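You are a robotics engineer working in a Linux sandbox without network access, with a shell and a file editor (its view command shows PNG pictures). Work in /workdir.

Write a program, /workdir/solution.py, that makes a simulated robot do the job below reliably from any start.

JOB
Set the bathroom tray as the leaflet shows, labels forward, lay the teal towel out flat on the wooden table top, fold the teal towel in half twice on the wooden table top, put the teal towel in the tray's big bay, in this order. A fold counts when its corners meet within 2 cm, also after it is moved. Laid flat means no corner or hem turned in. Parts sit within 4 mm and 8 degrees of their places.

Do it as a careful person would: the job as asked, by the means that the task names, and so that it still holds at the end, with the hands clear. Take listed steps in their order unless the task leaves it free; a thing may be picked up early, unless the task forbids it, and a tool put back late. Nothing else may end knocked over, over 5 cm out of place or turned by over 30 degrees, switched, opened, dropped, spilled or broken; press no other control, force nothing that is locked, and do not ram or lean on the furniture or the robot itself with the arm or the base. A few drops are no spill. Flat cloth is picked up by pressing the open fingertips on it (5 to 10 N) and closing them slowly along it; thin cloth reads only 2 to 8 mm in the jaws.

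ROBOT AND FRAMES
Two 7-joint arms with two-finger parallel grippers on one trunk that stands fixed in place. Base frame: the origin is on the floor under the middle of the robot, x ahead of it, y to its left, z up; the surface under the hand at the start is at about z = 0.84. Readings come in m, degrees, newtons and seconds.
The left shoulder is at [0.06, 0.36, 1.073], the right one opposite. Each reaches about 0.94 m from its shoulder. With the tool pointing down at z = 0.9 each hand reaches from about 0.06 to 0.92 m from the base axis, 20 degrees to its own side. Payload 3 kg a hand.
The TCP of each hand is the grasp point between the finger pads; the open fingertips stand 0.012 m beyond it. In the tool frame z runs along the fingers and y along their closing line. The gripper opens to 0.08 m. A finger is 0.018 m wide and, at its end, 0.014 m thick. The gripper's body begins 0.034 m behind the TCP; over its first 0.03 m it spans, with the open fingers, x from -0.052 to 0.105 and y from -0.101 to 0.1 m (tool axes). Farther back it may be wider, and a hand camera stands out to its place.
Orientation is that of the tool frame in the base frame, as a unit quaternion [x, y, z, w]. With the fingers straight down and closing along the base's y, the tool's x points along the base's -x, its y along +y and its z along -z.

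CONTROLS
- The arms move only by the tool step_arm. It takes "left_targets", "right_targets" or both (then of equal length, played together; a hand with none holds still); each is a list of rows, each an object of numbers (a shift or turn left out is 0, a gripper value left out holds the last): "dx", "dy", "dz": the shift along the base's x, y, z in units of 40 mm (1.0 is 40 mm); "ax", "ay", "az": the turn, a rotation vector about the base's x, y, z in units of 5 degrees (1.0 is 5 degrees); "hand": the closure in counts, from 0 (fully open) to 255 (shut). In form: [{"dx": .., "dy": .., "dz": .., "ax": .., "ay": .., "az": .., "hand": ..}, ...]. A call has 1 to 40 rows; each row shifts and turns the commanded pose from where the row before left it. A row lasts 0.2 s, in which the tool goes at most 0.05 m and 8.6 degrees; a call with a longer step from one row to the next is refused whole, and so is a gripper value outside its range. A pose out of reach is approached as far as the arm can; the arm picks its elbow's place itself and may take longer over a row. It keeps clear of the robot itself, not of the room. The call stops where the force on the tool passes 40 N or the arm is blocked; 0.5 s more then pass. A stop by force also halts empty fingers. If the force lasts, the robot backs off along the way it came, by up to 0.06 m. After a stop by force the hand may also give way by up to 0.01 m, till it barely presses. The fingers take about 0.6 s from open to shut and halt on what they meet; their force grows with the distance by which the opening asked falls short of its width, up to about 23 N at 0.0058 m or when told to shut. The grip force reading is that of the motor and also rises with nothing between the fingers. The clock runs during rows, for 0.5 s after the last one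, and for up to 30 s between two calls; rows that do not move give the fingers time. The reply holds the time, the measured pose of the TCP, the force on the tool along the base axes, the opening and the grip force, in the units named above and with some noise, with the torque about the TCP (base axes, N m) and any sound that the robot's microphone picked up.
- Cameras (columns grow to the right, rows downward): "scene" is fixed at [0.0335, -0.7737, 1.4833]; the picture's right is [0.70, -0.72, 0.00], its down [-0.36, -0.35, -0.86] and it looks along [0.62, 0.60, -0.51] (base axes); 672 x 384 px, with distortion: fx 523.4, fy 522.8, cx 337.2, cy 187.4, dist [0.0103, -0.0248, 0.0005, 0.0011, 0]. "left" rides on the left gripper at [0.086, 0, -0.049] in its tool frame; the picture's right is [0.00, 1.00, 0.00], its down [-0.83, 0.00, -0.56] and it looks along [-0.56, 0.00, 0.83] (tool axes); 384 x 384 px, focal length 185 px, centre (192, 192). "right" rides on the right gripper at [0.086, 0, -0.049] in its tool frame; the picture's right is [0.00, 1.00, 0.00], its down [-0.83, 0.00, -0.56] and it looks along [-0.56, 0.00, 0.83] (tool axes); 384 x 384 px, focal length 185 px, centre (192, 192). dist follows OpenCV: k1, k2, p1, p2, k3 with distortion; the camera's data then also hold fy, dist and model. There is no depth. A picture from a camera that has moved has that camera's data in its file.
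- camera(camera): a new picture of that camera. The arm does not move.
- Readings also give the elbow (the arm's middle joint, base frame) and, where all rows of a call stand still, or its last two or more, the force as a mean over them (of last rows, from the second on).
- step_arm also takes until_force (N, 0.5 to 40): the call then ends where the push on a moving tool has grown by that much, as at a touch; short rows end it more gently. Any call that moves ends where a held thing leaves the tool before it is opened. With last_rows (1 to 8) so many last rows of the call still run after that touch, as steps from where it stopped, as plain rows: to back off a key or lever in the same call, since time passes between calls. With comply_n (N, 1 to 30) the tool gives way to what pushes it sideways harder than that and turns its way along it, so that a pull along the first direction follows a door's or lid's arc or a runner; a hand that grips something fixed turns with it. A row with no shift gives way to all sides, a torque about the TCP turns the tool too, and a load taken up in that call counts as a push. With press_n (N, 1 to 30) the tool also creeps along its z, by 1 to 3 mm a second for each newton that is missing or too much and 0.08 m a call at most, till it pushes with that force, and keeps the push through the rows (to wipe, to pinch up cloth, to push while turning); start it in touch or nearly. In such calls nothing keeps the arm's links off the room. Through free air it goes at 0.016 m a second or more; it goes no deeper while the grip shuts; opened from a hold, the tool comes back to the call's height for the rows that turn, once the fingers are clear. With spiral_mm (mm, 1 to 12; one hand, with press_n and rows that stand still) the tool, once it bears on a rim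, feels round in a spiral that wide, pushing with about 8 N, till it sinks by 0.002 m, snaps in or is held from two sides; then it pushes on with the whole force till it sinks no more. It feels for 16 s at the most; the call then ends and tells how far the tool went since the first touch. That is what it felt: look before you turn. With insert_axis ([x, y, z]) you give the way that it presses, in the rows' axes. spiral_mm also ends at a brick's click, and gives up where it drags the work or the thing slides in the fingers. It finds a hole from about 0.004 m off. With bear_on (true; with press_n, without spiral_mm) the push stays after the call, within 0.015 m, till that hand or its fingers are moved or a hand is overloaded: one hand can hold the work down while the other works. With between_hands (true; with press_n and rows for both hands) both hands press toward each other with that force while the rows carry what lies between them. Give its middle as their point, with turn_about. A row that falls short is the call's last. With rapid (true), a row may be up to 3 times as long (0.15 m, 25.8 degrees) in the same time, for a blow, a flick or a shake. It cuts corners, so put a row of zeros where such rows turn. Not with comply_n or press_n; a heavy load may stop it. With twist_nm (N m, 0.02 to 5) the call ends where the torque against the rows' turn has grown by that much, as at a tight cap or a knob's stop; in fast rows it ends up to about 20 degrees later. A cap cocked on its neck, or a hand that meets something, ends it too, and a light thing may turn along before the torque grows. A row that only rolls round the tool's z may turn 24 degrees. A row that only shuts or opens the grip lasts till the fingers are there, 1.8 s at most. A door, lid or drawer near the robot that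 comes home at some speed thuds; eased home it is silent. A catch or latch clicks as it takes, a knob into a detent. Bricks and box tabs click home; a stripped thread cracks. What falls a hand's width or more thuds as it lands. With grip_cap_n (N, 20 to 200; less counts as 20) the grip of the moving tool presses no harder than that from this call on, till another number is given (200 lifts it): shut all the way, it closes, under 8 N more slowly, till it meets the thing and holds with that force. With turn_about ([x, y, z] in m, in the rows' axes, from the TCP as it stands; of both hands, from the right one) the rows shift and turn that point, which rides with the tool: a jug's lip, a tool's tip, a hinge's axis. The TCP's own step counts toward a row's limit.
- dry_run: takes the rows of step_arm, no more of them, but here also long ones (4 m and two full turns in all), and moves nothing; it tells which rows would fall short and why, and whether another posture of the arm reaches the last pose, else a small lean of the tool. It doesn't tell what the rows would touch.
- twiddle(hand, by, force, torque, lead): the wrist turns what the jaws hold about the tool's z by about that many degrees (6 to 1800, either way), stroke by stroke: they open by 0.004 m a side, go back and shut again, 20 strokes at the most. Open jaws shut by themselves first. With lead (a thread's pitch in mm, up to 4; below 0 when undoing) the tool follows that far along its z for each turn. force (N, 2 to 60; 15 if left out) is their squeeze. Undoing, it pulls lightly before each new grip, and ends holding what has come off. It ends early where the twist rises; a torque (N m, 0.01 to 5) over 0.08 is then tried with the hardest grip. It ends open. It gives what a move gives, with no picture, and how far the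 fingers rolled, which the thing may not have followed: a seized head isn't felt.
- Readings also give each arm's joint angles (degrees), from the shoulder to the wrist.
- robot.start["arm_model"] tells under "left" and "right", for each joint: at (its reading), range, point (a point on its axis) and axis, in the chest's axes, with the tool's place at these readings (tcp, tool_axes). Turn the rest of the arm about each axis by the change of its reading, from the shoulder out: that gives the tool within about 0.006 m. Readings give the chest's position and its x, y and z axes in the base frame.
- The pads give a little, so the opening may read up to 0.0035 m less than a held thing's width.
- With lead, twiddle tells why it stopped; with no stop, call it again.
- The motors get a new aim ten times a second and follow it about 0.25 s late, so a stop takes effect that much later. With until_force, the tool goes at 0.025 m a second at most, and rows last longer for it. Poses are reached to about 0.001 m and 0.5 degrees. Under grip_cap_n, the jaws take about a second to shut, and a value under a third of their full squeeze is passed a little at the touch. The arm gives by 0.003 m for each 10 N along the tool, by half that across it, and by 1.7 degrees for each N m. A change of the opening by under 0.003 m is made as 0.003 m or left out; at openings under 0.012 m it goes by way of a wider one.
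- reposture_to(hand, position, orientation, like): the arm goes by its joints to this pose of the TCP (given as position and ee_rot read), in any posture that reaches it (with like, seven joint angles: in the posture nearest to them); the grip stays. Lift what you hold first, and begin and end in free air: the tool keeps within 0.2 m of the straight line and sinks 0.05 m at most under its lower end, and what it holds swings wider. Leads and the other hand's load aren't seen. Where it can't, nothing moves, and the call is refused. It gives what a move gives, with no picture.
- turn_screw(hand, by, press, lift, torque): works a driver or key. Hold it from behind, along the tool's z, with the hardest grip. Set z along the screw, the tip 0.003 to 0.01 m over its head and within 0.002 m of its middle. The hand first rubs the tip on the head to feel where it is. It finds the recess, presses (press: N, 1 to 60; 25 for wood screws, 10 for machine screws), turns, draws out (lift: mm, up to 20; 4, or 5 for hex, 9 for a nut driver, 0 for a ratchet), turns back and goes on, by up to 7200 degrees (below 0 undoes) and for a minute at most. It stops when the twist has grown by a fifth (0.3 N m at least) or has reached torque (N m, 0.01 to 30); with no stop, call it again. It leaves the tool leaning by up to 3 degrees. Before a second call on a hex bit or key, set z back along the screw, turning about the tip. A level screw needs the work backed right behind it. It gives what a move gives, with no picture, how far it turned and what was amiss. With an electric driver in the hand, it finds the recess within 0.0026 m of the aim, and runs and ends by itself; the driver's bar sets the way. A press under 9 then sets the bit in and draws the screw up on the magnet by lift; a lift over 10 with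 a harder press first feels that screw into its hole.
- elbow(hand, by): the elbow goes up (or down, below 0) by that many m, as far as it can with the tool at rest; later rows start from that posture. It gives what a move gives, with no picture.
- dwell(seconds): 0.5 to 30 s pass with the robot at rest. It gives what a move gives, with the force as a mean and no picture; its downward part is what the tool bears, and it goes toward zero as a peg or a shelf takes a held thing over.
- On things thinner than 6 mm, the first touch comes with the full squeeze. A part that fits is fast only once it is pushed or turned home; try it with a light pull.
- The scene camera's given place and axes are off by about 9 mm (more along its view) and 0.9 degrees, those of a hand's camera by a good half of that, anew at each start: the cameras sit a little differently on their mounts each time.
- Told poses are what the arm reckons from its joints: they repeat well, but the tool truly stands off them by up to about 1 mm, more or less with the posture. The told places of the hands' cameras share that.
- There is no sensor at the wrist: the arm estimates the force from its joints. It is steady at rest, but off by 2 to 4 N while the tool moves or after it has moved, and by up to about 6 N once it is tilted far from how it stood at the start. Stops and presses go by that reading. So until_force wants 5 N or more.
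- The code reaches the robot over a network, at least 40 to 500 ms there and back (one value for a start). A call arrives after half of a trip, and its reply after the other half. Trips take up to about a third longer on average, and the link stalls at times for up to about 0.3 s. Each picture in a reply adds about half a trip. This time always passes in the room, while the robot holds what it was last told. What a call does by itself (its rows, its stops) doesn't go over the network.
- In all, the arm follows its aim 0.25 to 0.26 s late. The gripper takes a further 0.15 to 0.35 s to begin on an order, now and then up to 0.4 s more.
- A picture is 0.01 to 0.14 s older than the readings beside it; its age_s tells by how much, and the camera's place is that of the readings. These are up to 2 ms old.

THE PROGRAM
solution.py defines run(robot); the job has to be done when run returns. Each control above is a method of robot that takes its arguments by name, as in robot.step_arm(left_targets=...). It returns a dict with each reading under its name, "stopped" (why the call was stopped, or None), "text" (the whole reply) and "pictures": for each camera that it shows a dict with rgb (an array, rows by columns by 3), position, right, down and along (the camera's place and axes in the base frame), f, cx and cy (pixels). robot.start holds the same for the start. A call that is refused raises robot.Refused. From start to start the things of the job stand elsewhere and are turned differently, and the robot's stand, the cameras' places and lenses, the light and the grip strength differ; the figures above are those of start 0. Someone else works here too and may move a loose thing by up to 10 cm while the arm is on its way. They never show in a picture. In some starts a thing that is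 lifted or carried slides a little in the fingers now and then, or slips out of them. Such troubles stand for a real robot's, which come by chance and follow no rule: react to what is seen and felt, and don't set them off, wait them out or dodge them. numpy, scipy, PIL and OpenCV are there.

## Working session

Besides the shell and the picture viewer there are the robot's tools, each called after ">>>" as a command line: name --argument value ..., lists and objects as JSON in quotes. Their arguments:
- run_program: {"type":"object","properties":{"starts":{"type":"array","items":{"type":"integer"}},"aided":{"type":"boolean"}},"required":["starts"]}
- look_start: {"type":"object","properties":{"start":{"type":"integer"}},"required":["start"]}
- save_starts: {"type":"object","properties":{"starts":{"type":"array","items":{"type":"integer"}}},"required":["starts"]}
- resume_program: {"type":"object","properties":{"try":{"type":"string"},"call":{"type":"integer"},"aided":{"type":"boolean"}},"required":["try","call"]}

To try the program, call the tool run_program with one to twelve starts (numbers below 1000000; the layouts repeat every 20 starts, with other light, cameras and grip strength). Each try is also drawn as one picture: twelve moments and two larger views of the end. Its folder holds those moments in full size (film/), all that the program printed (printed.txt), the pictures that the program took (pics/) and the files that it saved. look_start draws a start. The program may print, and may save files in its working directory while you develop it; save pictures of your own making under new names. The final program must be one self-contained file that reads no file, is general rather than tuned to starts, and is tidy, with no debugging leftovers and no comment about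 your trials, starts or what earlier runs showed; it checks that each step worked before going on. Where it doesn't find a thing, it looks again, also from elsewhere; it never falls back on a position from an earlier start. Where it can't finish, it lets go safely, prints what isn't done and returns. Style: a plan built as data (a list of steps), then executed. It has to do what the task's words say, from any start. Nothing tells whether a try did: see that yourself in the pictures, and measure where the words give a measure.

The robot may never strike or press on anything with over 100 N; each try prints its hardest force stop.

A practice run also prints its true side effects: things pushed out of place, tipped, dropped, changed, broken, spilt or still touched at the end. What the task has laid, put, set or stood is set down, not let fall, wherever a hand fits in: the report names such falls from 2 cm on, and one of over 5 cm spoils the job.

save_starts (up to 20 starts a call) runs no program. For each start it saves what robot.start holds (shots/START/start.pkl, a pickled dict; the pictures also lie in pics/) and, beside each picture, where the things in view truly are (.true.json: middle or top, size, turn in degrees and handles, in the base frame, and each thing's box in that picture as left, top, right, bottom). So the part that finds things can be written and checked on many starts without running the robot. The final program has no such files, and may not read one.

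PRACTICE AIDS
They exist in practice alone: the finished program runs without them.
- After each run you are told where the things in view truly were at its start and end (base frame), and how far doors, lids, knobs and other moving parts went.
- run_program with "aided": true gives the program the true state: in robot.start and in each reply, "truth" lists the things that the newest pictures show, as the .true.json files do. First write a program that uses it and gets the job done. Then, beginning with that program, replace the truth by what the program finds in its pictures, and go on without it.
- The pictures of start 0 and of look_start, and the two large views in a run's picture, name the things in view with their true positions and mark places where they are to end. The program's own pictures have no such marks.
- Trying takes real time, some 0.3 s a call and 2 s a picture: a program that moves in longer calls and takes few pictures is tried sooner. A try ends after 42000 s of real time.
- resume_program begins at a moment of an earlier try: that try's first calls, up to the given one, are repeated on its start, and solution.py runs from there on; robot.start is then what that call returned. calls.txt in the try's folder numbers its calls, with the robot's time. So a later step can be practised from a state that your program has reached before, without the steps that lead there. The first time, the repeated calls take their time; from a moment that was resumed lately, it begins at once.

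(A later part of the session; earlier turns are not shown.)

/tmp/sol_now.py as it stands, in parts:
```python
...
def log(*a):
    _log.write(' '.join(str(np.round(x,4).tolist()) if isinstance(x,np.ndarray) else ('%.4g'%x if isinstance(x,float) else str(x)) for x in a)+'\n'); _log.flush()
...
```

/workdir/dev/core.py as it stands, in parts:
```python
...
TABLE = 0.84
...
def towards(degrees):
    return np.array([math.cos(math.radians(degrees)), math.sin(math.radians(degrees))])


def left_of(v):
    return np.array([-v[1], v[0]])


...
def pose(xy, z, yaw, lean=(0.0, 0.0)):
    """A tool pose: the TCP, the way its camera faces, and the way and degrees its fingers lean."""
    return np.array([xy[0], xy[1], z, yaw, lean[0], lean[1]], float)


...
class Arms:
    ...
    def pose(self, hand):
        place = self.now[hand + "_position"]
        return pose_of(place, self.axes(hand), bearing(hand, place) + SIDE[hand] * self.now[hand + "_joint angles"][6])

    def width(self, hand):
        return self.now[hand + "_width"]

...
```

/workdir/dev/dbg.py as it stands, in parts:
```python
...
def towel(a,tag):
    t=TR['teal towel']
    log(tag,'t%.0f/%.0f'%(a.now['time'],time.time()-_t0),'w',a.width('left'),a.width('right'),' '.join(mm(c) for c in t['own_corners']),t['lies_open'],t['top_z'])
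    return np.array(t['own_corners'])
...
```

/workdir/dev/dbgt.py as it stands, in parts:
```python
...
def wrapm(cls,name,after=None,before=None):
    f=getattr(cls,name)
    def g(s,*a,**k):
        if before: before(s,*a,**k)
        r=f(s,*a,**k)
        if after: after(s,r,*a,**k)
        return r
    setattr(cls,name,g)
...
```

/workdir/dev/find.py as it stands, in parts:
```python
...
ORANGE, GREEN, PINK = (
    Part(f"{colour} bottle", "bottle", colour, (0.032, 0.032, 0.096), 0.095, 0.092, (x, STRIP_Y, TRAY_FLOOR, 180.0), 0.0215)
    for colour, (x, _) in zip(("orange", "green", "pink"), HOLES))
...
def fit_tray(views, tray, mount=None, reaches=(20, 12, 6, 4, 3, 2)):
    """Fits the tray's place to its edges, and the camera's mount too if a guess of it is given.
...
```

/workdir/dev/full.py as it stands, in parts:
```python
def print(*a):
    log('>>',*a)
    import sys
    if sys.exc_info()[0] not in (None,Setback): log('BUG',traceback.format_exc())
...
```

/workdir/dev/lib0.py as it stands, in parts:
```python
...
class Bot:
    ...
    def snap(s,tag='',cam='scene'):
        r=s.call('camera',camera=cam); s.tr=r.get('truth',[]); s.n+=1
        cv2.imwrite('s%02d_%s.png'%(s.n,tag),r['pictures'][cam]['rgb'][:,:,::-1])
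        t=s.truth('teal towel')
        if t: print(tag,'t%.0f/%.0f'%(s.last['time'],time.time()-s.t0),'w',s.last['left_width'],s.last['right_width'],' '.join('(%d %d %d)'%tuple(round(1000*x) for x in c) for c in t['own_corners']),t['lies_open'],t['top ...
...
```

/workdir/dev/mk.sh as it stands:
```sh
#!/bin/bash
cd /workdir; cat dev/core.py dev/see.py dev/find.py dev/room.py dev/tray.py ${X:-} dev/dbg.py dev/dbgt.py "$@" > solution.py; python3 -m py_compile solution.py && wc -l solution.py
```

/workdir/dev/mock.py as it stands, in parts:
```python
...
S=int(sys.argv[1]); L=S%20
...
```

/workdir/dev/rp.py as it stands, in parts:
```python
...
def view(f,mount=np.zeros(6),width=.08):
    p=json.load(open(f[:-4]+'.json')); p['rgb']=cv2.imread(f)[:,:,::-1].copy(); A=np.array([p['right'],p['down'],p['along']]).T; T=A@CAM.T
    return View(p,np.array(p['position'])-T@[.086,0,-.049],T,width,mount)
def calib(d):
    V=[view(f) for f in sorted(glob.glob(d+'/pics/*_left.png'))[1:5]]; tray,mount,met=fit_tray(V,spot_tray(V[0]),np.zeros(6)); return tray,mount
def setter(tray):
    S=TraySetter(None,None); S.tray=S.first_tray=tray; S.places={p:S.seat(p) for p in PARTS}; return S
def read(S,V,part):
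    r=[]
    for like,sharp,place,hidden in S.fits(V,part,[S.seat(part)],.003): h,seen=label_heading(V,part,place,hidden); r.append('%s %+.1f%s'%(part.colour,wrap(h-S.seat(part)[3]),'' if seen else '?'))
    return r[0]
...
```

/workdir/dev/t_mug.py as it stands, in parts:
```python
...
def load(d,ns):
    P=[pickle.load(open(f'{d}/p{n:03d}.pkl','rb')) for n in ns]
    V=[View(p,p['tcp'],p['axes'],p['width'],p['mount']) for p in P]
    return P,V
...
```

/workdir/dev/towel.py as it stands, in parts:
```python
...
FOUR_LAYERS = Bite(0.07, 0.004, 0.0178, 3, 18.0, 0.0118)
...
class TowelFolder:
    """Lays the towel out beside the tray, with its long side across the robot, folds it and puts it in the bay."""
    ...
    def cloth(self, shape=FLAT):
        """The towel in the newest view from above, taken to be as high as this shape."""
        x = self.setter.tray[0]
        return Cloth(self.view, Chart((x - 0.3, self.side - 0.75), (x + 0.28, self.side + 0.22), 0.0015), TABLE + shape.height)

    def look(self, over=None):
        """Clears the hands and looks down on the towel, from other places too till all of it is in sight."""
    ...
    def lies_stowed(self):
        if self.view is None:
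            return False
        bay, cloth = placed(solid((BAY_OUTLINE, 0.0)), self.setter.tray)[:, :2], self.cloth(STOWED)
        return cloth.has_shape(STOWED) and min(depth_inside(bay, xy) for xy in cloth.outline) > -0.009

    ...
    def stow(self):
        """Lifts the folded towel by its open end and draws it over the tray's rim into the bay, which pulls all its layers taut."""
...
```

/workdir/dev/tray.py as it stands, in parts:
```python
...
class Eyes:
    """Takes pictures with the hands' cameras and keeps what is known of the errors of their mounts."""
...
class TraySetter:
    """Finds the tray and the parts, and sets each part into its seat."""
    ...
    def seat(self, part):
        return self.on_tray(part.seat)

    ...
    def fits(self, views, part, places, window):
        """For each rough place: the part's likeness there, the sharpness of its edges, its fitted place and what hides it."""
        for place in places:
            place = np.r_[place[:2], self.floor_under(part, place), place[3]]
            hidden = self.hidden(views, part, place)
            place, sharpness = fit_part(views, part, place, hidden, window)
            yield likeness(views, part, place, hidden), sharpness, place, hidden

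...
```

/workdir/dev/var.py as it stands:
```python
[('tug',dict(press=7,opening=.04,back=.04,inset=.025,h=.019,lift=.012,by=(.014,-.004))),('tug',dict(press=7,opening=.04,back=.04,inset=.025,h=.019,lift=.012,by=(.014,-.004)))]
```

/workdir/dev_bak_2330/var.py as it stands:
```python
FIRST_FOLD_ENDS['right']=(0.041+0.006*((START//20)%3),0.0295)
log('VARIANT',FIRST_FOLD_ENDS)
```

```bash
cd /workdir
cat > dev/t_rp3.py <<'E'
exec(open('/workdir/dev/rp.py').read())
for d in sys.argv[1:]:
    d='/workdir/runs/'+d; tray,mount=calib(d); S=setter(tray); F=sorted(glob.glob(d+'/pics/*_left.png')); N=[int(f.split('/')[-1][:3]) for f in F]
    print(d,np.round(tray,3))
    def hz(f): return json.load(open(f[:-4]+'.json'))['position'][2]
    groups=[]
    for n,f in zip(N,F):
        if groups and n-groups[-1][-1][0]<=4: groups[-1].append((n,f))
        else: groups.append([(n,f)])
    for g in groups[1:]:
        V=[view(f,mount) for n,f in g]
        o=[]
        for p in (ORANGE,GREEN,PINK):
            try:
                like,sharp,place,hidden=next(S.fits(V,p,[S.seat(p)],.003))
                if like>.4 and like+sharp>1.35: o.append(read(S,V,p))
            except Exception as e: pass
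        if o: print('  ',[n for n,f in g],o)
E
python3 dev/t_rp3.py 072_start2022 072_start2023 072_start2019; cat dev/tv2.py; ls runs/072_start2019/pics | grep png | tail -12
```

```text
/workdir/runs/072_start2022 [0.454 0.01  0.84  0.126]
   [101, 103, 106] ['orange -0.1']
   [117, 120, 122] ['orange +0.9']
   [133, 136, 138] ['orange -0.1', 'green +0.4']
   [149, 152, 154] ['orange -0.6', 'green -0.6', 'pink -1.1']
   [164] ['orange +56.1?', 'green -4.5?']
   [213, 215, 217, 219] ['orange +2.9', 'green +6.4', 'pink -0.5']
   [233, 235, 237, 240, 242, 244] ['orange -0.8', 'green +0.1', 'pink -2.7']
   [292, 295, 297, 299] ['orange +3.9', 'green +5.9', 'pink -1.3']
/workdir/runs/072_start2023 [ 0.505  0.009  0.84  -0.182]
   [84, 87, 89] ['orange -1.3']
   [108, 111, 113] ['orange -0.8']
   [125, 127, 129] ['orange -2.3', 'green +0.2']
   [138, 140, 142, 145, 148] ['orange -1.0', 'green +4.8']
   [159, 161, 163] ['orange -1.3', 'green -1.8', 'pink +2.7']
   [173] ['orange -4.2?', 'green -4.2?', 'pink -4.2?']
   [243, 245, 247, 249] ['orange -2.3', 'green +4.7', 'pink +1.5']
/workdir/runs/072_start2019 [0.557 0.11  0.84  0.127]
   [65, 67, 70] ['orange -0.6']
   [83, 85] ['orange -0.6']
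   [107, 109, 112] ['orange -4.6', 'green -0.6']
   [123, 126, 128] ['orange -0.6', 'green -1.6', 'pink -0.1']
   [138] ['orange +8.9?', 'green -4.5?', 'pink -4.5?']
   [213, 215, 217, 219] ['orange +0.9', 'green +1.3', 'pink -1.5']
"""tv2.py half cols file.png ... -> v/a.png: top-down crops round the teal towel from a run's own pictures (no truth)"""
import sys,json,cv2,numpy as np
half=float(sys.argv[1]); N=500; ims=[]
for f in sys.argv[3:]:
    im=cv2.imread(f); p=json.load(open(f[:-4]+'.json')); A=np.array([p['right'],p['down'],p['along']]).T; o=np.array(p['position'])
    h=cv2.cvtColor(im,cv2.COLOR_BGR2HSV); m=np.uint8((h[...,0]>75)&(h[...,0]<95)&(h[...,1]>90)&(h[...,2]>60)); n,l,s,c=cv2.connectedComponentsWithStats(m); k=1+np.argmax(s[1:,4])
    d=A@np.array([(c[k,0]-191.5)/p['f'],(c[k,1]-191.5)/p['f'],1]); c=(o+d*(.858-o[2])/d[2])[:2]
    g=np.linspace(half,-half,N); P=np.stack([*np.meshgrid(c[0]+g,c[1]+g,indexing='ij'),np.full((N,N),.858)],-1); L=(P-o)@A; uv=np.float32(191.5+p['f']*L[...,:2]/L[...,2:])
    im=cv2.remap(im,uv[...,0],uv[...,1],cv2.INTER_CUBIC); im=np.uint8(np.clip(im*1.25,0,255))
    cv2.putText(im,f.split('start')[1].replace('/pics',''),(3,12),0,.45,(0,255,255),1); ims.append(im)
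c=int(sys.argv[2]); ims+=[0*ims[0]]*(-len(ims)%c); cv2.imwrite('/workdir/v/a.png',np.vstack([np.hstack(ims[i:i+c]) for i in range(0,len(ims),c)]))
227_left.png
228_right.png
239_right.png
241_right.png
252_right.png
254_left.png
255_right.png
263_right.png
265_right.png
274_right.png
276_right.png
287_right.png
```

```bash
cd /workdir; L=""; for s in 2019 2016 2020; do L="$L $(ls runs/072_start$s/pics/*_right.png | tail -4 | head -3 | sed -n '1p;3p' ) $(ls runs/072_start$s/pics/*_right.png | tail -2 | head -1)"; done; for s in 2019 2016 2020; do ls runs/072_start$s/pics/*.png | tail -9 | xargs -n1 basename | tr '\n' ' '; echo; done; tail -32 runs/072_start2019/calls.txt | cut -c1-200
```

```text
241_right.png 252_right.png 254_left.png 255_right.png 263_right.png 265_right.png 274_right.png 276_right.png 287_right.png 
270_right.png 282_right.png 284_left.png 285_right.png 293_right.png 295_right.png 303_right.png 305_right.png 316_right.png 
270_right.png 281_right.png 283_left.png 284_right.png 292_right.png 294_right.png 303_right.png 305_right.png 316_right.png 
217 390.3 s camera
218 391.7 s step_arm
219 395.2 s step_arm
220 399.4 s step_arm
221 400.9 s step_arm
222 402.4 s step_arm
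223 405.7 s step_arm
224 405.8 s camera
225 408.2 s step_arm
226 408.4 s camera
227 409.8 s step_arm
228 412.7 s step_arm
229 416.8 s step_arm
230 418.3 s step_arm
231 419.9 s step_arm
232 421.4 s step_arm
233 423.2 s step_arm
234 423.3 s camera
235 425.9 s step_arm
236 426.1 s camera
237 427.6 s step_arm
238 431.0 s step_arm
239 432.2 s step_arm
240 437.9 s step_arm
241 443.6 s step_arm
242 445.1 s step_arm
243 447.0 s step_arm
244 449.2 s step_arm
245 451.1 s step_arm
246 451.3 s camera
247 454.4 s step_arm
248 456.0 s reposture_to
```

```bash
cd /workdir; P=runs/072_start; python3 dev/tv2.py .14 3 ${P}2019/pics/274_right.png ${P}2019/pics/276_right.png ${P}2019/pics/287_right.png ${P}2016/pics/303_right.png ${P}2016/pics/305_right.png ${P}2016/pics/316_right.png
```

```text
(no output)
```

View /workdir/v/a.png

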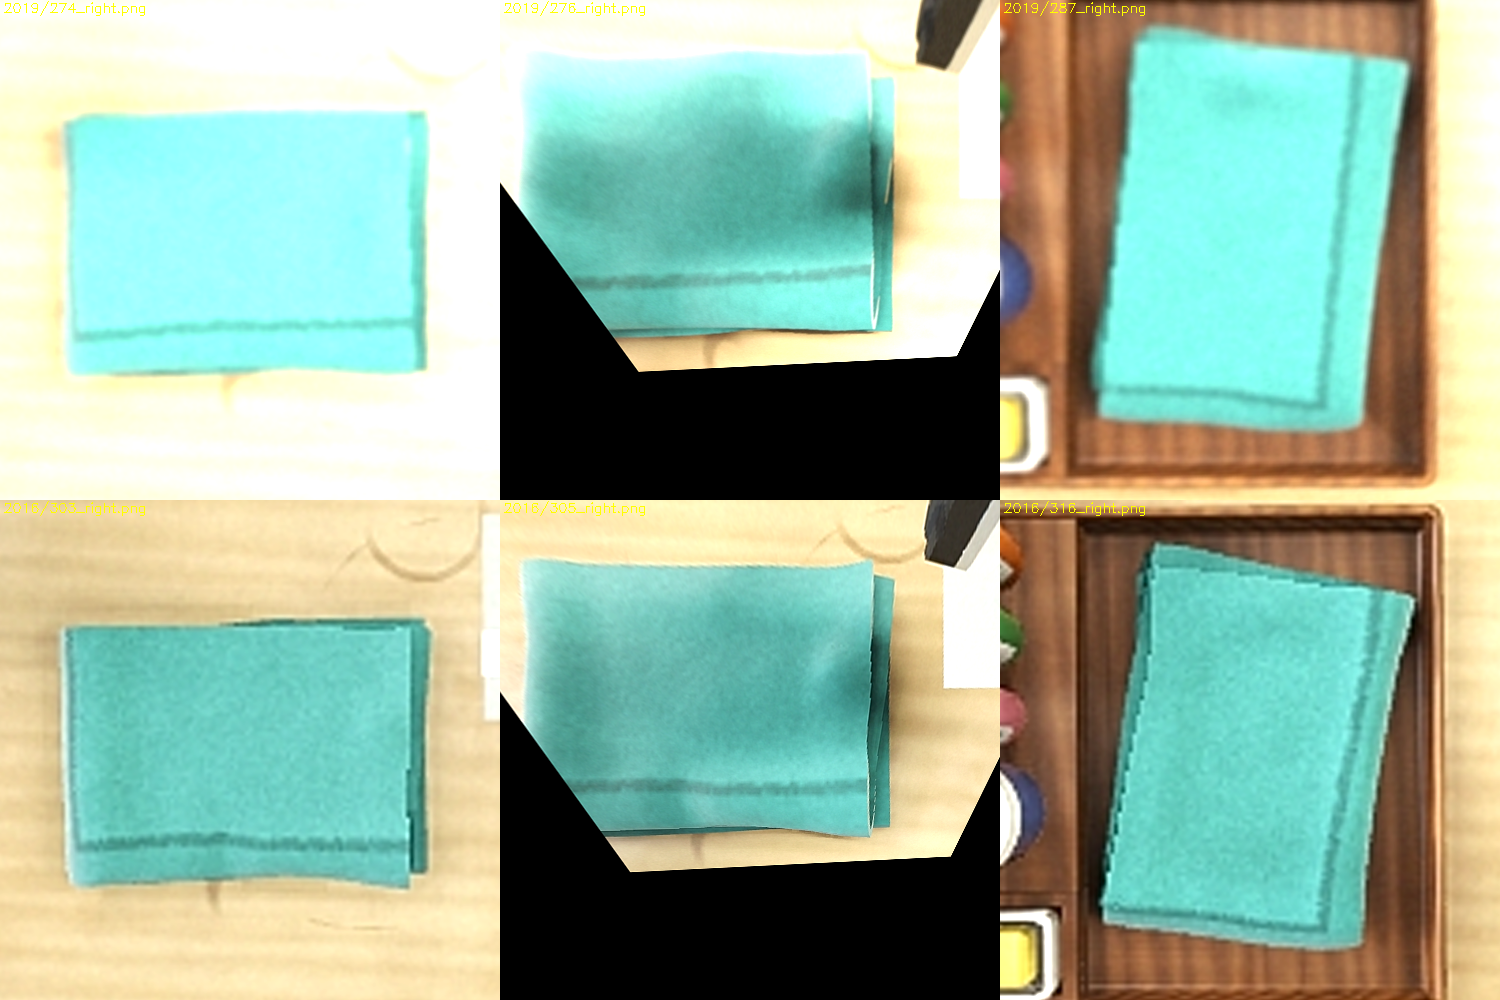

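```bash
cd /workdir; cat > dev/st5.py <<'E'
import re,glob,sys,numpy as np
R=[]
for f in sorted(sum([glob.glob('/workdir/runs/0%s*/log.txt'%a) for a in sys.argv[1:]],[])):
    st=None; last=None; O=None; pre=None
    for l in open(f):
        if l.strip().isupper() and l[0]!=' ' and len(l.split())==1: st=l.strip(); ws=[]; hem=0; pin=None; stop=0
        elif l.startswith('  held') and st: ws.append(float(l.split()[1])*1e3)
        elif ' hem ' in l: hem=int(l.split()[-1])
        elif l.startswith('  pinch'): pin=eval(l[7:].strip().replace('] [','],['))
        elif 'RAISE' in l: stop=1
        elif ' look t' in l:
            C=[[int(x) for x in m.split()] for m in re.findall(r'\(([-\d ]+)\)',l)]
            if len(C)!=4: continue
            C=np.array([c+[843]*(3-len(c)) for c in C],float)
            if st=='FOLD_TWICE' and last is not None:
                L=np.argsort(-last[:,1]); a,b=sorted(L[:2],key=lambda k:last[k,2]); c,d=sorted(L[2:],key=lambda k:last[k,2]); O=[c,d,b,a]
                D=C[O]-C[O[0]]; pre=np.c_[-D[1:,1],D[1:,0]]
            if st=='STOW' and pre is not None and ws:
                D=C[O]-C[O[0]]; post=D[1:,:2]; d=post-pre
                R.append((d[0,0],'%s pre u %3d %3d %3d du %3d %3d %3d dv %3d %3d %3d z %2d w %s hem %2d stop %d pin %s'%(f.split('/')[-2][1:].replace('_start',':'),*pre[:,0],*d[:,0],*d[:,1],D[3,2],' '.join('%.1f'%w for w in ws),hem,stop,pin)))
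            last=C; st=None
for _,r in sorted(R): print(r)
E
python3 dev/st5.py 60 62 63 64 65 71
```

```text
71:1207 pre u   1   4  -7 du  -2   4   5 dv   1   1   2 z 19 w 14.1 12.9 12.9 hem -3 stop 0 pin [644, -604, 864, 1, 0, 12]
60:1065 pre u   1   6  -8 du  -1   4   3 dv   0  -2  -2 z 22 w 14.8 12.7 12.9 hem -4 stop 0 pin [595, -507, 864, 0, 0, 12]
62:1098 pre u   3   4  -8 du  -1   7   6 dv   2  -1   0 z 17 w 16.1 14.3 14.4 hem -6 stop 0 pin [599, -413, 864, 0, 0, 12]
63:1121 pre u   0   3  -9 du   1   8   5 dv  -2  -3  -3 z 18 w 15.1 13.2 13.4 hem -4 stop 0 pin [541, -560, 864, 1, 0, 12]
63:1127 pre u   0   1 -12 du   1  11   8 dv  -3  -7  -1 z 19 w 16.8 13.7 13.9 hem -5 stop 0 pin [645, -605, 864, 1, 0, 12]
71:1205 pre u  -1  -2  -7 du   1  10   7 dv   0  -2   2 z 16 w 14.3 12.6 12.9 hem -9 stop 0 pin [602, -513, 864, 2, -1, 12]
60:1069 pre u   0   3  -9 du   2   7  11 dv  -1  -2  -1 z 17 w 16.0 13.6 13.9 hem -1 stop 1 pin [655, -506, 864, 1, 0, 12]
62:1088 pre u  -3  -2 -16 du   2  14  13 dv  -4  -6  -2 z 21 w 15.0 13.3 13.3 hem -3 stop 1 pin [549, -506, 864, 1, 0, 12]
63:1125 pre u   0   1 -11 du   2  11  11 dv  -3  -6  -5 z 17 w 18.5 13.4 13.7 hem -3 stop 0 pin [601, -509, 864, 1, 0, 12]
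64:1123 pre u   2   9  -7 du   2   3   3 dv  -4  -1  -2 z 18 w 14.0 12.6 12.6 hem -4 stop 0 pin [590, -561, 864, 0, 0, 12]
71:1215 pre u  -2   0  -9 du   2   8   7 dv   0   0   0 z 17 w 14.3 12.9 13.2 hem -4 stop 0 pin [581, -499, 864, -1, 0, 12]
71:1216 pre u   0   3  -4 du   2   2   3 dv   2   5   2 z 17 w 17.1 14.7 15.0 hem -5 stop 0 pin [544, -602, 864, 3, -1, 12]
60:1060 pre u  -2   5  -9 du   3   8   4 dv  -3  -5   0 z 17 w 13.4 12.6 12.6 hem -2 stop 0 pin [627, -462, 864, 0, 0, 12]
60:1061 pre u   0   5  -9 du   3   8   9 dv  -3  -6  -8 z 20 w 14.5 13.0 13.0 hem -3 stop 0 pin [531, -561, 864, 0, 0, 12]
63:1120 pre u   0   0 -13 du   3  12   7 dv  -6 -10  -5 z 17 w 16.4 14.0 14.0 hem -6 stop 0 pin [652, -459, 864, 1, 0, 12]
71:1212 pre u  -1  -1 -11 du   3   8   9 dv   0   1   1 z 17 w 16.0 14.1 14.1 hem -7 stop 0 pin [594, -561, 864, 0, 0, 12]
71:1213 pre u   0   0 -11 du   3  13  11 dv  -5  -5  -7 z 19 w 14.8 13.7 13.7 hem -5 stop 0 pin [590, -512, 864, 0, 0, 12]
60:1070 pre u  -1   3  -9 du   4   8  12 dv  -7  -5  -3 z 16 w 13.2 11.8 11.8 hem -4 stop 1 pin [593, -410, 864, 0, 0, 12]
63:1128 pre u  -6   2 -13 du   4   7   5 dv  -5  -8  -6 z 17 w 14.3 12.6 12.6 hem -5 stop 0 pin [541, -504, 864, 0, 0, 12]
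60:1063 pre u  -1   4  -9 du   5   9   8 dv  -7  -6  -6 z 17 w 14.4 13.2 13.2 hem -6 stop 0 pin [586, -567, 864, 0, 0, 12]
63:1129 pre u  -3  -5 -15 du   5   5  11 dv  -8  -7  -5 z 17 w 13.7 12.6 12.6 hem -4 stop 0 pin [653, -508, 864, 2, 0, 12]
63:1136 pre u  -2   0 -10 du   5  13  10 dv  -3  -6  -6 z 18 w 15.0 13.3 13.3 hem -6 stop 0 pin [546, -603, 864, 2, 0, 12]
71:1210 pre u  -4   3 -12 du   5   9  10 dv  -9  -7  -8 z 18 w 13.6 12.8 12.8 hem -5 stop 0 pin [595, -410, 864, -1, 0, 12]
62:1081 pre u   1   4  -9 du   6  11  11 dv  -5  -5  -5 z 17 w 16.7 14.1 14.1 hem -3 stop 0 pin [538, -560, 864, 1, 0, 12]
62:1087 pre u  -6 -15 -20 du   6   8  13 dv  -2   2   0 z 17 w 12.9 11.8 11.8 hem -9 stop 0 pin [657, -602, 864, 2, 0, 12]
71:1208 pre u  -4   2 -12 du   6  11   9 dv  -6  -6  -5 z 17 w 15.0 13.5 13.5 hem -3 stop 0 pin [545, -509, 864, 0, 0, 12]
60:1062 pre u  -3   5  -9 du   7  11   9 dv  -7  -8  -8 z 20 w 14.8 13.7 13.8 hem -5 stop 0 pin [546, -559, 864, 0, 0, 12]
63:1167 pre u   1   3 -11 du   7   7   8 dv -18 -12  -9 z 18 w 14.8 13.4 13.4 hem -4 stop 0 pin [629, -602, 864, -1, 0, 12]
65:1134 pre u  -5  -2 -14 du   7  10   7 dv  -6  -7  -5 z 17 w 15.8 14.0 14.4 hem -3 stop 0 pin [550, -456, 864, 1, 0, 12]
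60:1068 pre u  -4  -4 -17 du   8  13  14 dv  -3  -6  -4 z 17 w 15.8 12.2 12.2 hem -5 stop 0 pin [544, -500, 864, 1, 0, 12]
62:1093 pre u  -5  -7 -21 du   8   8  13 dv  -7  -5  -7 z 17 w 18.7 14.2 14.2 hem -4 stop 0 pin [597, -500, 864, 1, 0, 12]
62:1114 pre u  -5 -11 -20 du   8  11  17 dv  -1   2   0 z 19 w 15.0 12.3 12.3 hem -5 stop 0 pin [547, -459, 864, 1, 0, 12]
64:1134 pre u  -6  -3 -19 du   8  11  15 dv  -5  -5  -6 z 17 w 14.8 13.3 13.3 hem -1 stop 1 pin [530, -461, 864, 0, 0, 12]
71:1214 pre u  -8  -2 -14 du   8  13  14 dv  -5  -9  -7 z 17 w 15.8 12.6 12.8 hem -2 stop 1 pin [552, -457, 864, 2, 0, 12]
62:1097 pre u   7   4  -8 du   9  12  21 dv  -5  -4  -6 z 16 w 15.0 12.3 12.3 hem -5 stop 0 pin [634, -463, 864, -1, 0, 12]
62:1116 pre u  -3  -4 -16 du   9  13   9 dv  -4  -6  -3 z 18 w 15.0 13.3 13.3 hem -7 stop 0 pin [546, -599, 864, 3, -1, 12]
62:1094 pre u  -5  -8 -21 du  10  18  17 dv  -2  -2  -3 z 20 w 14.8 13.4 13.6 hem -3 stop 0 pin [547, -451, 864, 2, 0, 12]
71:1218 pre u  -2  -3 -16 du  10  10  13 dv  -1   0  -1 z 17 w 14.4 13.0 13.0 hem -5 stop 1 pin [593, -404, 864, 2, 0, 12]
62:1086 pre u  -4   0 -15 du  11  12  10 dv -10  -7  -4 z 17 w 14.3 12.5 12.8 hem -5 stop 0 pin [582, -513, 864, 1, 0, 12]
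63:1130 pre u   1  -2 -14 du  11  14  19 dv  -3   1  -3 z 16 w 14.6 12.8 12.8 hem -2 stop 0 pin [581, -415, 864, 0, 0, 12]
63:1147 pre u   2   0  -8 du  11  13  20 dv  -7  -5  -8 z 16 w 19.1 13.8 13.8 hem -3 stop 0 pin [650, -607, 864, 2, 0, 12]
60:1067 pre u  -3  -5  -4 du  12  12  10 dv  -7  -8  -7 z 17 w 16.1 13.0 13.2 hem -4 stop 0 pin [646, -601, 864, 2, 0, 12]
60:1076 pre u   2   4  -4 du  12   8  14 dv  -6  -4  -9 z 15 w 14.1 12.7 12.7 hem -6 stop 0 pin [561, -608, 864, 3, -1, 12]
71:1219 pre u  -4  -1 -16 du  12  17  18 dv  -9 -11  -7 z 21 w 14.9 13.5 13.5 hem -4 stop 0 pin [648, -446, 864, 1, 0, 12]
60:1096 pre u  -1   3 -10 du  13   5  16 dv  -5  -1  -3 z 18 w 15.0 13.4 13.8 hem -7 stop 0 pin [560, -609, 864, 3, -1, 12]
62:1091 pre u  -1  -4 -18 du  14  15  19 dv  -1   0  -3 z 19 w 16.1 12.9 12.9 hem -5 stop 0 pin [599, -555, 864, 1, 0, 12]
71:1217 pre u  -2  -3  -9 du  15  14  20 dv  -9  -6  -7 z 15 w 14.3 12.5 12.3 hem -4 stop 0 pin [646, -449, 864, 1, 0, 12]
```

```bash
cd /workdir; cat dev/e32.py; cat dev/dbg.py; sed -n 1,30p runs/072_start2019/calls.txt; ls runs/072_start2019/pics/*_right.png | head -6
```

```text
def corners(a,tag):
    snap(a,tag,'right'); C=np.array(TR['teal towel']['own_corners'])[[1,0,3,2]]; D=(C-C[0])*1e3
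    log(tag,'t%.0f'%a.now['time'],mm(C[0]),'u %3d %3d %3d v %3d %3d %3d z %2d %2d %2d'%(*D[1:,0],*D[1:,1],*D[1:,2]),'max %.1f'%(1e3*max(np.linalg.norm((p-q)[:2]) for p in C for q in C)))
    return C
def spread(a,tip,along,back=.085,inset=.022,h_in=.018,h_out=.022,opening=.07,first=.012,rows=10):
    tilt=math.degrees(math.asin((h_out-h_in)/(opening-first)))
    start=pose(tip-back*along-inset*left_of(along),TABLE+TRAY_FLOOR+h_in+FINGERTIP+(first/2+.01)*math.sin(math.radians(tilt)),heading(along)+90,along*tilt)
    closing=tool_axes(start)[:,1]; closing=closing*np.sign(closing[:2]@along)
    a.travel({'right':[shifted(start,dz=.14),shifted(start,dz=.04)]},opening=first,rest=2); f0=np.array(a.now['right_ft_force'])
    a.move({'right':start},step=.01,rest=2); log('  down',np.array(a.now['right_ft_force'])-f0); snap(a,'down','right')
    s=(opening-first)/rows
    a.play({'right':[Arms.row(start,shifted(start,*(closing*s/2)))|{'hand':counts(first+s*(k+1))} for k in range(rows)]+[{},{}]})
    log('  open',np.array(a.now['right_ft_force'])-f0,a.width('right')); corners(a,'open')
    a.move({'right':shifted(a.pose('right'),dz=.06)},step=.02)
def drag(a,tip,along,back=.02,inset=.02,h=.021,by=(.012,-.006)):
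    start=pose(tip-back*along-inset*left_of(along),TABLE+TRAY_FLOOR+h+FINGERTIP,heading(along)+90)
    a.travel({'right':[shifted(start,dz=.14),shifted(start,dz=.04)]},opening=0.0,rest=2); f0=np.array(a.now['right_ft_force'])
    a.move({'right':start},step=.01,rest=2); log('  down',np.array(a.now['right_ft_force'])-f0)
    a.move({'right':shifted(start,*(by[0]*along+by[1]*left_of(along)))},step=.003,rest=1); corners(a,'dragged')
    a.move({'right':shifted(a.pose('right'),dz=.06)},step=.02)
def tug(a,tip,along,back=.03,inset=.022,h=.018,opening=.03,lift=.008,by=(.012,-.006),press=None,side=0):
    start=pose(tip-back*along-inset*left_of(along),TABLE+TRAY_FLOOR+h+FINGERTIP,heading(along)+90+side)
    a.travel({'right':[shifted(start,dz=.14),shifted(start,dz=.04)]},opening=opening,rest=2); f0=np.array(a.now['right_ft_force'])
    a.move({'right':start},step=.01,rest=2); log('  down',np.array(a.now['right_ft_force'])-f0)
    a.grip(['right'],[*np.linspace(opening,0,5)[1:],0,0],**({'press_n':press} if press else {})); log('  w',a.width('right'),a.pose('right')[2]-start[2]); corners(a,'pinched')
    d=by[0]*along+by[1]*left_of(along); a.move({'right':[shifted(start,dz=lift),shifted(start,*d,lift)]},step=.004,rest=1); corners(a,'pulled')
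    a.grip(['right'],[.012,.022,opening,opening]); corners(a,'opened')
    a.move({'right':shifted(a.pose('right'),dz=.06)},step=.02)
@guarded
def run(a):
    home=a.pose('right'); E=Eyes(a); C=corners(a,'start')
    for kind,k in eval(open('/workdir/dev/var.py').read()):
        c=Cloth(E.look('right'),Chart(C[0,:2]-.3,C[0,:2]+.1,.0015),TABLE+.02); Q=np.array([q.xy for q in c.quad()]); along=unit(Q[2]+Q[3]-Q[0]-Q[1])
        log(kind,k,'heading %.0f'%heading(along)); globals()[kind](a,C[3,:2],along,**k)
        a.travel({'right':[shifted(a.pose('right'),dz=.1),home]},opening=.08,rest=1); C=corners(a,'after')
    log('END')

# ---- debugging only
import time, os, pickle, traceback
_log=open('log.txt','a'); _t0=time.time(); START=int(os.getcwd().split('start')[-1].split('_')[0])
def log(*a):
    _log.write(' '.join(str(np.round(x,4).tolist()) if isinstance(x,np.ndarray) else ('%.4g'%x if isinstance(x,float) else str(x)) for x in a)+'\n'); _log.flush()
STD=('position','ee_rot','ft_force','moment','width','gripper_force','joint angles','elbow','joints allow','chest','time','mean force','stops so far')
_call=Arms.call; TR={}; NP=[0]
def _dcall(s,control,**k):
    r=_call(s,control,**k)
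    for t in r.get('truth') or []: TR[t['name']]=t
    if control!='camera':
        n=[l[:210] for l in r['text'].split('\n') if l and not any(x in l.split(':')[0] for x in STD)]
        n=[l for l in n if 'changed by as much as was asked' not in l]
        if n: log('   NOTE',n,'w',r['left_width'],r['right_width'])
        for h in HANDS:
            q=r[h+'_joint angles']
            if h+'_targets' in k and (q[6]>116 or q[6]<-206): log('   JOINTS',h,q)
    return r
Arms.call=_dcall
def mm(c): return '('+' '.join('%d'%round(1000*x) for x in c)+')'
def towel(a,tag):
    t=TR['teal towel']
    log(tag,'t%.0f/%.0f'%(a.now['time'],time.time()-_t0),'w',a.width('left'),a.width('right'),' '.join(mm(c) for c in t['own_corners']),t['lies_open'],t['top_z'])
    return np.array(t['own_corners'])
def snap(a,tag,cam='scene'):
    p=a.call('camera',camera=cam)['pictures'][cam]; NP[0]+=1
    cv2.imwrite('s%02d_%s.png'%(NP[0],tag),p['rgb'][:,:,::-1]); return p
def guarded(f):
    def run(robot):
        for t in robot.start.get('truth') or []: TR[t['name']]=t
        a=Arms(robot)
        try: f(a)
        except Setback as e: log('SETBACK',e,[f.name+':%d'%f.lineno for f in traceback.extract_tb(e.__traceback__)][2:],a.pose('left'),a.pose('right')); snap(a,'fail')
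        except Exception:
            log(traceback.format_exc())
            if 'm_start' in os.getcwd(): raise
    return run
1 1.4 s step_arm
2 3.7 s step_arm
3 3.9 s camera
4 5.5 s step_arm
5 5.7 s camera
6 7.9 s step_arm
7 8.1 s camera
8 10.1 s step_arm
9 10.3 s camera
10 23.1 s step_arm
11 25.6 s step_arm
12 25.8 s camera
13 28.2 s step_arm
14 28.4 s camera
15 30.2 s step_arm
16 30.3 s camera
17 32.8 s step_arm
18 33.0 s camera
19 36.2 s step_arm
20 38.8 s step_arm
21 39.0 s camera
22 41.0 s step_arm
23 43.4 s step_arm
24 45.0 s step_arm
25 49.3 s step_arm
26 50.3 s step_arm
27 53.3 s step_arm
28 55.1 s step_arm
29 56.6 s step_arm
30 58.1 s step_arm
runs/072_start2019/pics/000_right.png
runs/072_start2019/pics/014_right.png
runs/072_start2019/pics/017_right.png
runs/072_start2019/pics/019_right.png
runs/072_start2019/pics/021_right.png
runs/072_start2019/pics/089_right.png
```

```bash
cd /workdir; cat > dev/t_cal.py <<'E'
exec(open('/workdir/dev/rp.py').read())
d='/workdir/runs/'+sys.argv[1]; tray,mount=calib(d)
V=[view(f) for f in sorted(glob.glob(d+'/pics/*_right.png'))[1:4]]; t2,m2,met=fit_tray(V,tray,np.zeros(6))
print(repr(np.round(t2,4).tolist()),repr(np.round(m2,5).tolist()),met)
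E
python3 dev/t_cal.py 072_start2019; cat > dev/e36.py <<'E'
CAL={2019:CAL2019}
def corners(a,tag,O=[1,0,3,2]):
    snap(a,tag,'right'); C=np.array(TR['teal towel']['own_corners'])[O]; p=a.pose('right'); u=-left_of(towards(p[3])); D=np.c_[(C-p[:3])[:,:2]@u,(C-p[:3])[:,:2]@left_of(u),C[:,2]-p[2]]
    log('%-8s'%tag,'w %.1f f %.0f tcp z %.1f'%(1e3*a.width('right'),a.now['right_ft_force'][2],1e3*(p[2]-TABLE)),*map(mm,D),'max %.1f'%(1e3*max(np.linalg.norm((p-q)[:2]) for p in C for q in C)))
    return C
@guarded
def run(a):
    global FOUR_LAYERS
    E=Eyes(a); S=TraySetter(a,E); S.tray=S.first_tray=np.array(CAL[START][0]); E.mounts['right']=np.array(CAL[START][1]); F=TowelFolder(a,E,S)
    src=open('/workdir/dev/var.py').read(); log(src); exec(src,globals())
    F.view=E.look('right'); F.front=S.tray[0]-.18; corners(a,'start')
    if globals().get('WATCH'):
        wrapm(TowelFolder,'pinch',lambda s,r,*k: corners(a,'pinched'))
        wrapm(TowelFolder,'carry',lambda s,r,*k,**kk: corners(a,'carried'))
        wrapm(TowelFolder,'release',lambda s,r,*k: corners(a,'released'))
    F.stow(); C=np.array(TR['teal towel']['own_corners'])[[1,0,3,2]]; D=(C-C[0])*1e3
    log('FINAL u %3d %3d %3d v %3d %3d %3d z %2d %2d %2d'%(*D[1:,0],*D[1:,1],*D[1:,2]),'max %.1f'%(1e3*max(np.linalg.norm((p-q)[:2]) for p in C for q in C)),F.lies_stowed())
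E
cat dev/mock.py | head -70
```

```text
[0.5556, 0.111, 0.84, 0.1123] [-0.00752, -0.00097, 0.00061, -0.00284, 0.00268, -0.00055] 0.9900744416873449
"""smoke test: python3 dev/mock.py START  (kinematics only, start pictures and truth)"""
import sys,os,pickle,json,runpy,numpy as np
from scipy.spatial.transform import Rotation as Rot
S=int(sys.argv[1]); L=S%20
class Mock:
    class Refused(Exception): pass
    def __init__(s):
        s.start=pickle.load(open(f'/workdir/shots/{L}/start.pkl','rb')); T={}
        for c in ['scene','right','left']:
            for t in json.load(open(f'/workdir/shots/{L}/pics/000_{c}.true.json'))['things']: T[t['name']]=t
        s.start['truth']=list(T.values()); s.d={k:v for k,v in s.start.items() if k!='pictures'}; s.d['text']=''
    def step_arm(s,**k):
        n=[len(k[h+'_targets']) for h in ('left','right') if h+'_targets' in k]; assert len(set(n))==1 and 1<=n[0]<=40
        for h in ('left','right'):
            for r in k.get(h+'_targets',[]):
                d=np.array([r.get(a,0) for a in ('dx','dy','dz')])*0.04; a=np.array([r.get(a,0) for a in ('ax','ay','az')])*5; m=3 if k.get('rapid') else 1
                assert np.linalg.norm(d)<=0.05*m+1e-9 and np.linalg.norm(a)<=8.6*m,(d,a); assert 0<=r.get('hand',0)<=255
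                s.d[h+'_position']=list(np.array(s.d[h+'_position'])+d); s.d[h+'_ee_rot']=list((Rot.from_rotvec(np.radians(a))*Rot.from_quat(s.d[h+'_ee_rot'])).as_quat())
                p=s.d[h+'_position']; sg=1 if h=='left' else -1; q=list(s.d[h+'_joint angles']); q[6]+=sg*a[2]-sg*np.degrees(np.arctan2(p[1]-sg*.36,p[0]-.06)-np.arctan2(p[1]-d[1]-sg*.36,p[0]-d[0]-.06)); s.d[h+'_joint angles']=q
                if not -209<q[6]<119: print('JOINT7',h,round(q[6]),np.round(p,2))
                if 'hand' in r: s.d[h+'_width']=max(s.least,0.08*(1-r['hand']/255))
        s.d['time']+=0.2*n[0]+0.5; return dict(s.d,pictures={})
    poly=None; least=0.0045
    def synth(s,h):
        import cv2
        R=Rot.from_quat(s.d[h+'_ee_rot']).as_matrix(); o=np.array(s.d[h+'_position'])+R@[.086,0,-.049]; A=[R@v for v in ([0,1,0],[-.829,0,-.559],[-.559,0,.829])]
        u,v=np.meshgrid((np.arange(384)-191.5)/185,(np.arange(384)-191.5)/185); r=u[...,None]*A[0]+v[...,None]*A[1]+A[2]; P=o+r*((0.844-o[2])/np.minimum(r[...,2:],-1e-3))
        im=np.zeros((384,384,3),np.uint8)+np.uint8([190,168,128]); im[P[...,0]<s.front]=(60,30,20); q=np.array(s.poly); ins=np.ones((384,384),bool)
        for a,b in zip(q,np.roll(q,-1,0)): ins&=(b[0]-a[0])*(P[...,1]-a[1])-(b[1]-a[1])*(P[...,0]-a[0])>0
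        im[ins]=(40,130,115); return dict(pictures={h:dict(rgb=im,position=o,right=A[0],down=A[1],along=A[2],f=185,cx=192,cy=192)},truth=s.d['truth'],stopped=None,text='')
    def camera(s,camera): return s.synth(camera) if s.poly is not None and camera!='scene' else dict(pictures={camera:s.start['pictures'][camera]},truth=s.d['truth'],stopped=None,text='')
    def __getattr__(s,n): return lambda **k: dict(s.d,pictures={})
os.makedirs(f'/tmp/m_start{S}',exist_ok=True); os.chdir(f'/tmp/m_start{S}'); open('log.txt','w')
m=Mock(); runpy.run_path('/workdir/solution.py')['run'](m); print('mock ok, sim time %.0f'%m.d['time'])
```

```bash
cd /workdir; sed -i 's/^CAL={2019:CAL2019}/CAL={2019:([0.5556, 0.111, 0.84, 0.1123], [-0.00752, -0.00097, 0.00061, -0.00284, 0.00268, -0.00055])}/' dev/e36.py; echo "WATCH=1" > dev/var.py; cat > dev/mkb.sh <<'E'
#!/bin/bash
cd /workdir; echo "$1" > dev/var.py; X="dev/cloth.py dev/towel.py" dev/mk.sh dev/e36.py
E
chmod +x dev/mkb.sh; dev/mkb.sh WATCH=1
```

```text
2173 solution.py
```

>>> resume_program --try "072_start2019" --call 233 --aided true

```text
start 2019: the program ran to its end; ended at 453 s after 18 calls; force stops 0; side effects: none; picture: runs/073_start2019/film.png
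truly, at the start (base frame, m): shampoo refill middle [0.64, 0.005, 0.894], turned -60.0 degrees; shower gel refill middle [0.526, -0.06, 0.888], turned 121.0 degrees; body lotion refill middle [0.64, 0.062, 0.894], turned -70.0 degrees; tooth mug middle [0.556, 0.118, 0.887], turned 92.0 degrees; china soap dish middle [0.555, 0.018, 0.856], turned -10.0 degrees; lemon soap middle [0.467, 0.095, 0.856], turned -102.0 degrees; mug cover middle [0.465, 0.01, 0.854], turned -90.0 degrees; teal towel middle [0.561, -0.287, 0.86], its own corners [[0.641, -0.198, 0.843], [0.567, -0.272, 0.843], [0.389, -0.252, 0.843], [0.569, -0.449, 0.843]], 35% lying open; wooden table top top [0.795, -0.3, 0.84], turned -90.0 degrees; tray's big bay top [0.555, 0.064, 0.846], turned -90.0 degrees; small cream tub middle [0.522, 0.601, 0.902], turned -90.0 degrees; yellow t-shirt middle [0.518, 0.407, 0.89], its own corners (two of the hem, then the upper outer ends) [[0.51, 0.487, 0.858], [0.521, 0.415, 0.857], [0.42, 0.358, 0.857], [0.594, 0.462, 0.857]], the middle of its top edge [0.494, 0.319, 0.864], 20% lying open; small blue tub middle [0.509, 0.411, 0.894], turned -90.0 degrees; film sleeve middle [0.7, -0.6, 0.84], its own corners [[0.76, -0.68, 0.84], [0.76, -0.52, 0.84], [0.64, -0.52, 0.84], [0.64, -0.68, 0.84]], 100% lying open; bathroom tray leaflet middle [0.895, -0.425, 0.973], turned -90.0 degrees
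truly, at the end (base frame, m): shampoo refill middle [0.666, 0.207, 0.894], turned -90.0 degrees; shower gel refill middle [0.623, 0.208, 0.894], turned -91.0 degrees; body lotion refill middle [0.581, 0.209, 0.894], turned -90.0 degrees; tooth mug middle [0.526, 0.209, 0.887], turned 137.0 degrees; china soap dish middle [0.451, 0.209, 0.872], turned 90.0 degrees; lemon soap middle [0.451, 0.209, 0.883], turned -89.0 degrees; mug cover middle [0.527, 0.209, 0.923], turned -90.0 degrees; teal towel middle [0.555, 0.063, 0.858], its own corners [[0.663, 0.126, 0.855], [0.661, 0.125, 0.849], [0.649, 0.124, 0.866], [0.664, 0.119, 0.86]], 26% lying open; wooden table top top [0.795, -0.3, 0.84], turned -90.0 degrees; tray's big bay top [0.555, 0.064, 0.846], turned -90.0 degrees; stud press lever middle [0.906, 0.06, 1.162], turned to -0.0 degrees (shut 0.0, open 38.0); wooden bathroom tray middle [0.555, 0.11, 0.855], turned -90.0 degrees; yellow t-shirt middle [0.518, 0.407, 0.89], its own corners (two of the hem, then the upper outer ends) [[0.51, 0.487, 0.858], [0.521, 0.415, 0.857], [0.42, 0.358, 0.857], [0.594, 0.462, 0.857]], the middle of its top edge [0.494, 0.319, 0.864], 20% lying open; small blue tub middle [0.509, 0.411, 0.894], turned -90.0 degrees; small cream tub middle [0.522, 0.601, 0.902], turned -90.0 degrees; press stud middle [0.83, 0.075, 0.842], turned 90.0 degrees
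truly, parts that move: stud press lever turns from 0 (shut) to 38 (open) degrees: -0 at the start, -0 to -0 on the way, -0 at the end; laundry scale pan slides from 0 (shut) to 30 (open) mm: 0.3 at the start, 0.3 to 0.3 on the way, 0.3 at the end; stud press ram slides from 0 (shut) to 46 (open) mm: -0 at the start, -0 to -0 on the way, -0 at the end; spray bottle trigger turns from 0 (shut) to 20 (open) degrees: -0 at the start, -0 to -0 on the way, -0 at the end
```

```bash
cd /workdir; cp dev/final_072.py solution.py; cat runs/073_start2019/log.txt; ls runs/073_start2019; head -c 600 runs/073_start2019/calls.txt; tail -20 runs/073_start2019/calls.txt
```

```text
WATCH=1

start    w 80.0 f 0 tcp z 319.8 (98 -7 -317) (97 3 -311) (97 -7 -305) (81 0 -298) max 18.4
pinched  w 15.8 f 18 tcp z 21.4 (32 37 -18) (32 44 -10) (31 36 -2) (-15 45 45) max 47.7
carried  w 12.4 f 2 tcp z 255.4 (25 48 -30) (26 50 -8) (25 41 1) (-21 49 35) max 47.0
carried  w 12.4 f 4 tcp z 38.4 (33 44 -24) (28 49 -6) (25 40 2) (-24 47 36) max 57.1
released w 49.6 f 3 tcp z 37.5 (29 50 -28) (31 50 -22) (32 41 -16) (18 49 -10) max 16.1
FINAL u   2   3 -12 v   1  -6  -1 z  6 11 17 max 15.8 True
calls.txt
film
film.png
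log.txt
p001.pkl
p003.pkl
p008.pkl
pics
printed.txt
s02_start.png
s04_pinched.png
s05_carried.png
s06_carried.png
s07_released.png
solution.py
1 1.4 s step_arm
2 3.7 s step_arm
3 3.9 s camera
4 5.5 s step_arm
5 5.7 s camera
6 7.9 s step_arm
7 8.1 s camera
8 10.1 s step_arm
9 10.3 s camera
10 23.1 s step_arm
11 25.6 s step_arm
12 25.8 s camera
13 28.2 s step_arm
14 28.4 s camera
15 30.2 s step_arm
16 30.3 s camera
17 32.8 s step_arm
18 33.0 s camera
19 36.2 s step_arm
20 38.8 s step_arm
21 39.0 s camera
22 41.0 s step_arm
23 43.4 s step_arm
24 45.0 s step_arm
25 49.3 s step_arm
26 50.3 s step_arm
27 53.3 s step_arm
28 55.1 s step_arm
29 56.6 s step_arm
30 58.1 s step_arm
31 58.3 s camera
32 60.7 s step_arm
33 60.9 s camera
34 64.4 s s232 421.4 s step_arm
233 423.2 s step_arm
234 423.3 s camera
235 423.7 s camera
236 426.2 s step_arm
237 426.4 s camera
238 427.8 s step_arm
239 431.2 s step_arm
240 431.4 s camera
241 432.7 s step_arm
242 438.2 s step_arm
243 438.4 s camera
244 444.2 s step_arm
245 444.4 s camera
246 446.1 s step_arm
247 447.9 s step_arm
248 448.1 s camera
249 450.4 s step_arm
250 452.3 s step_arm
251 452.5 s camera
```

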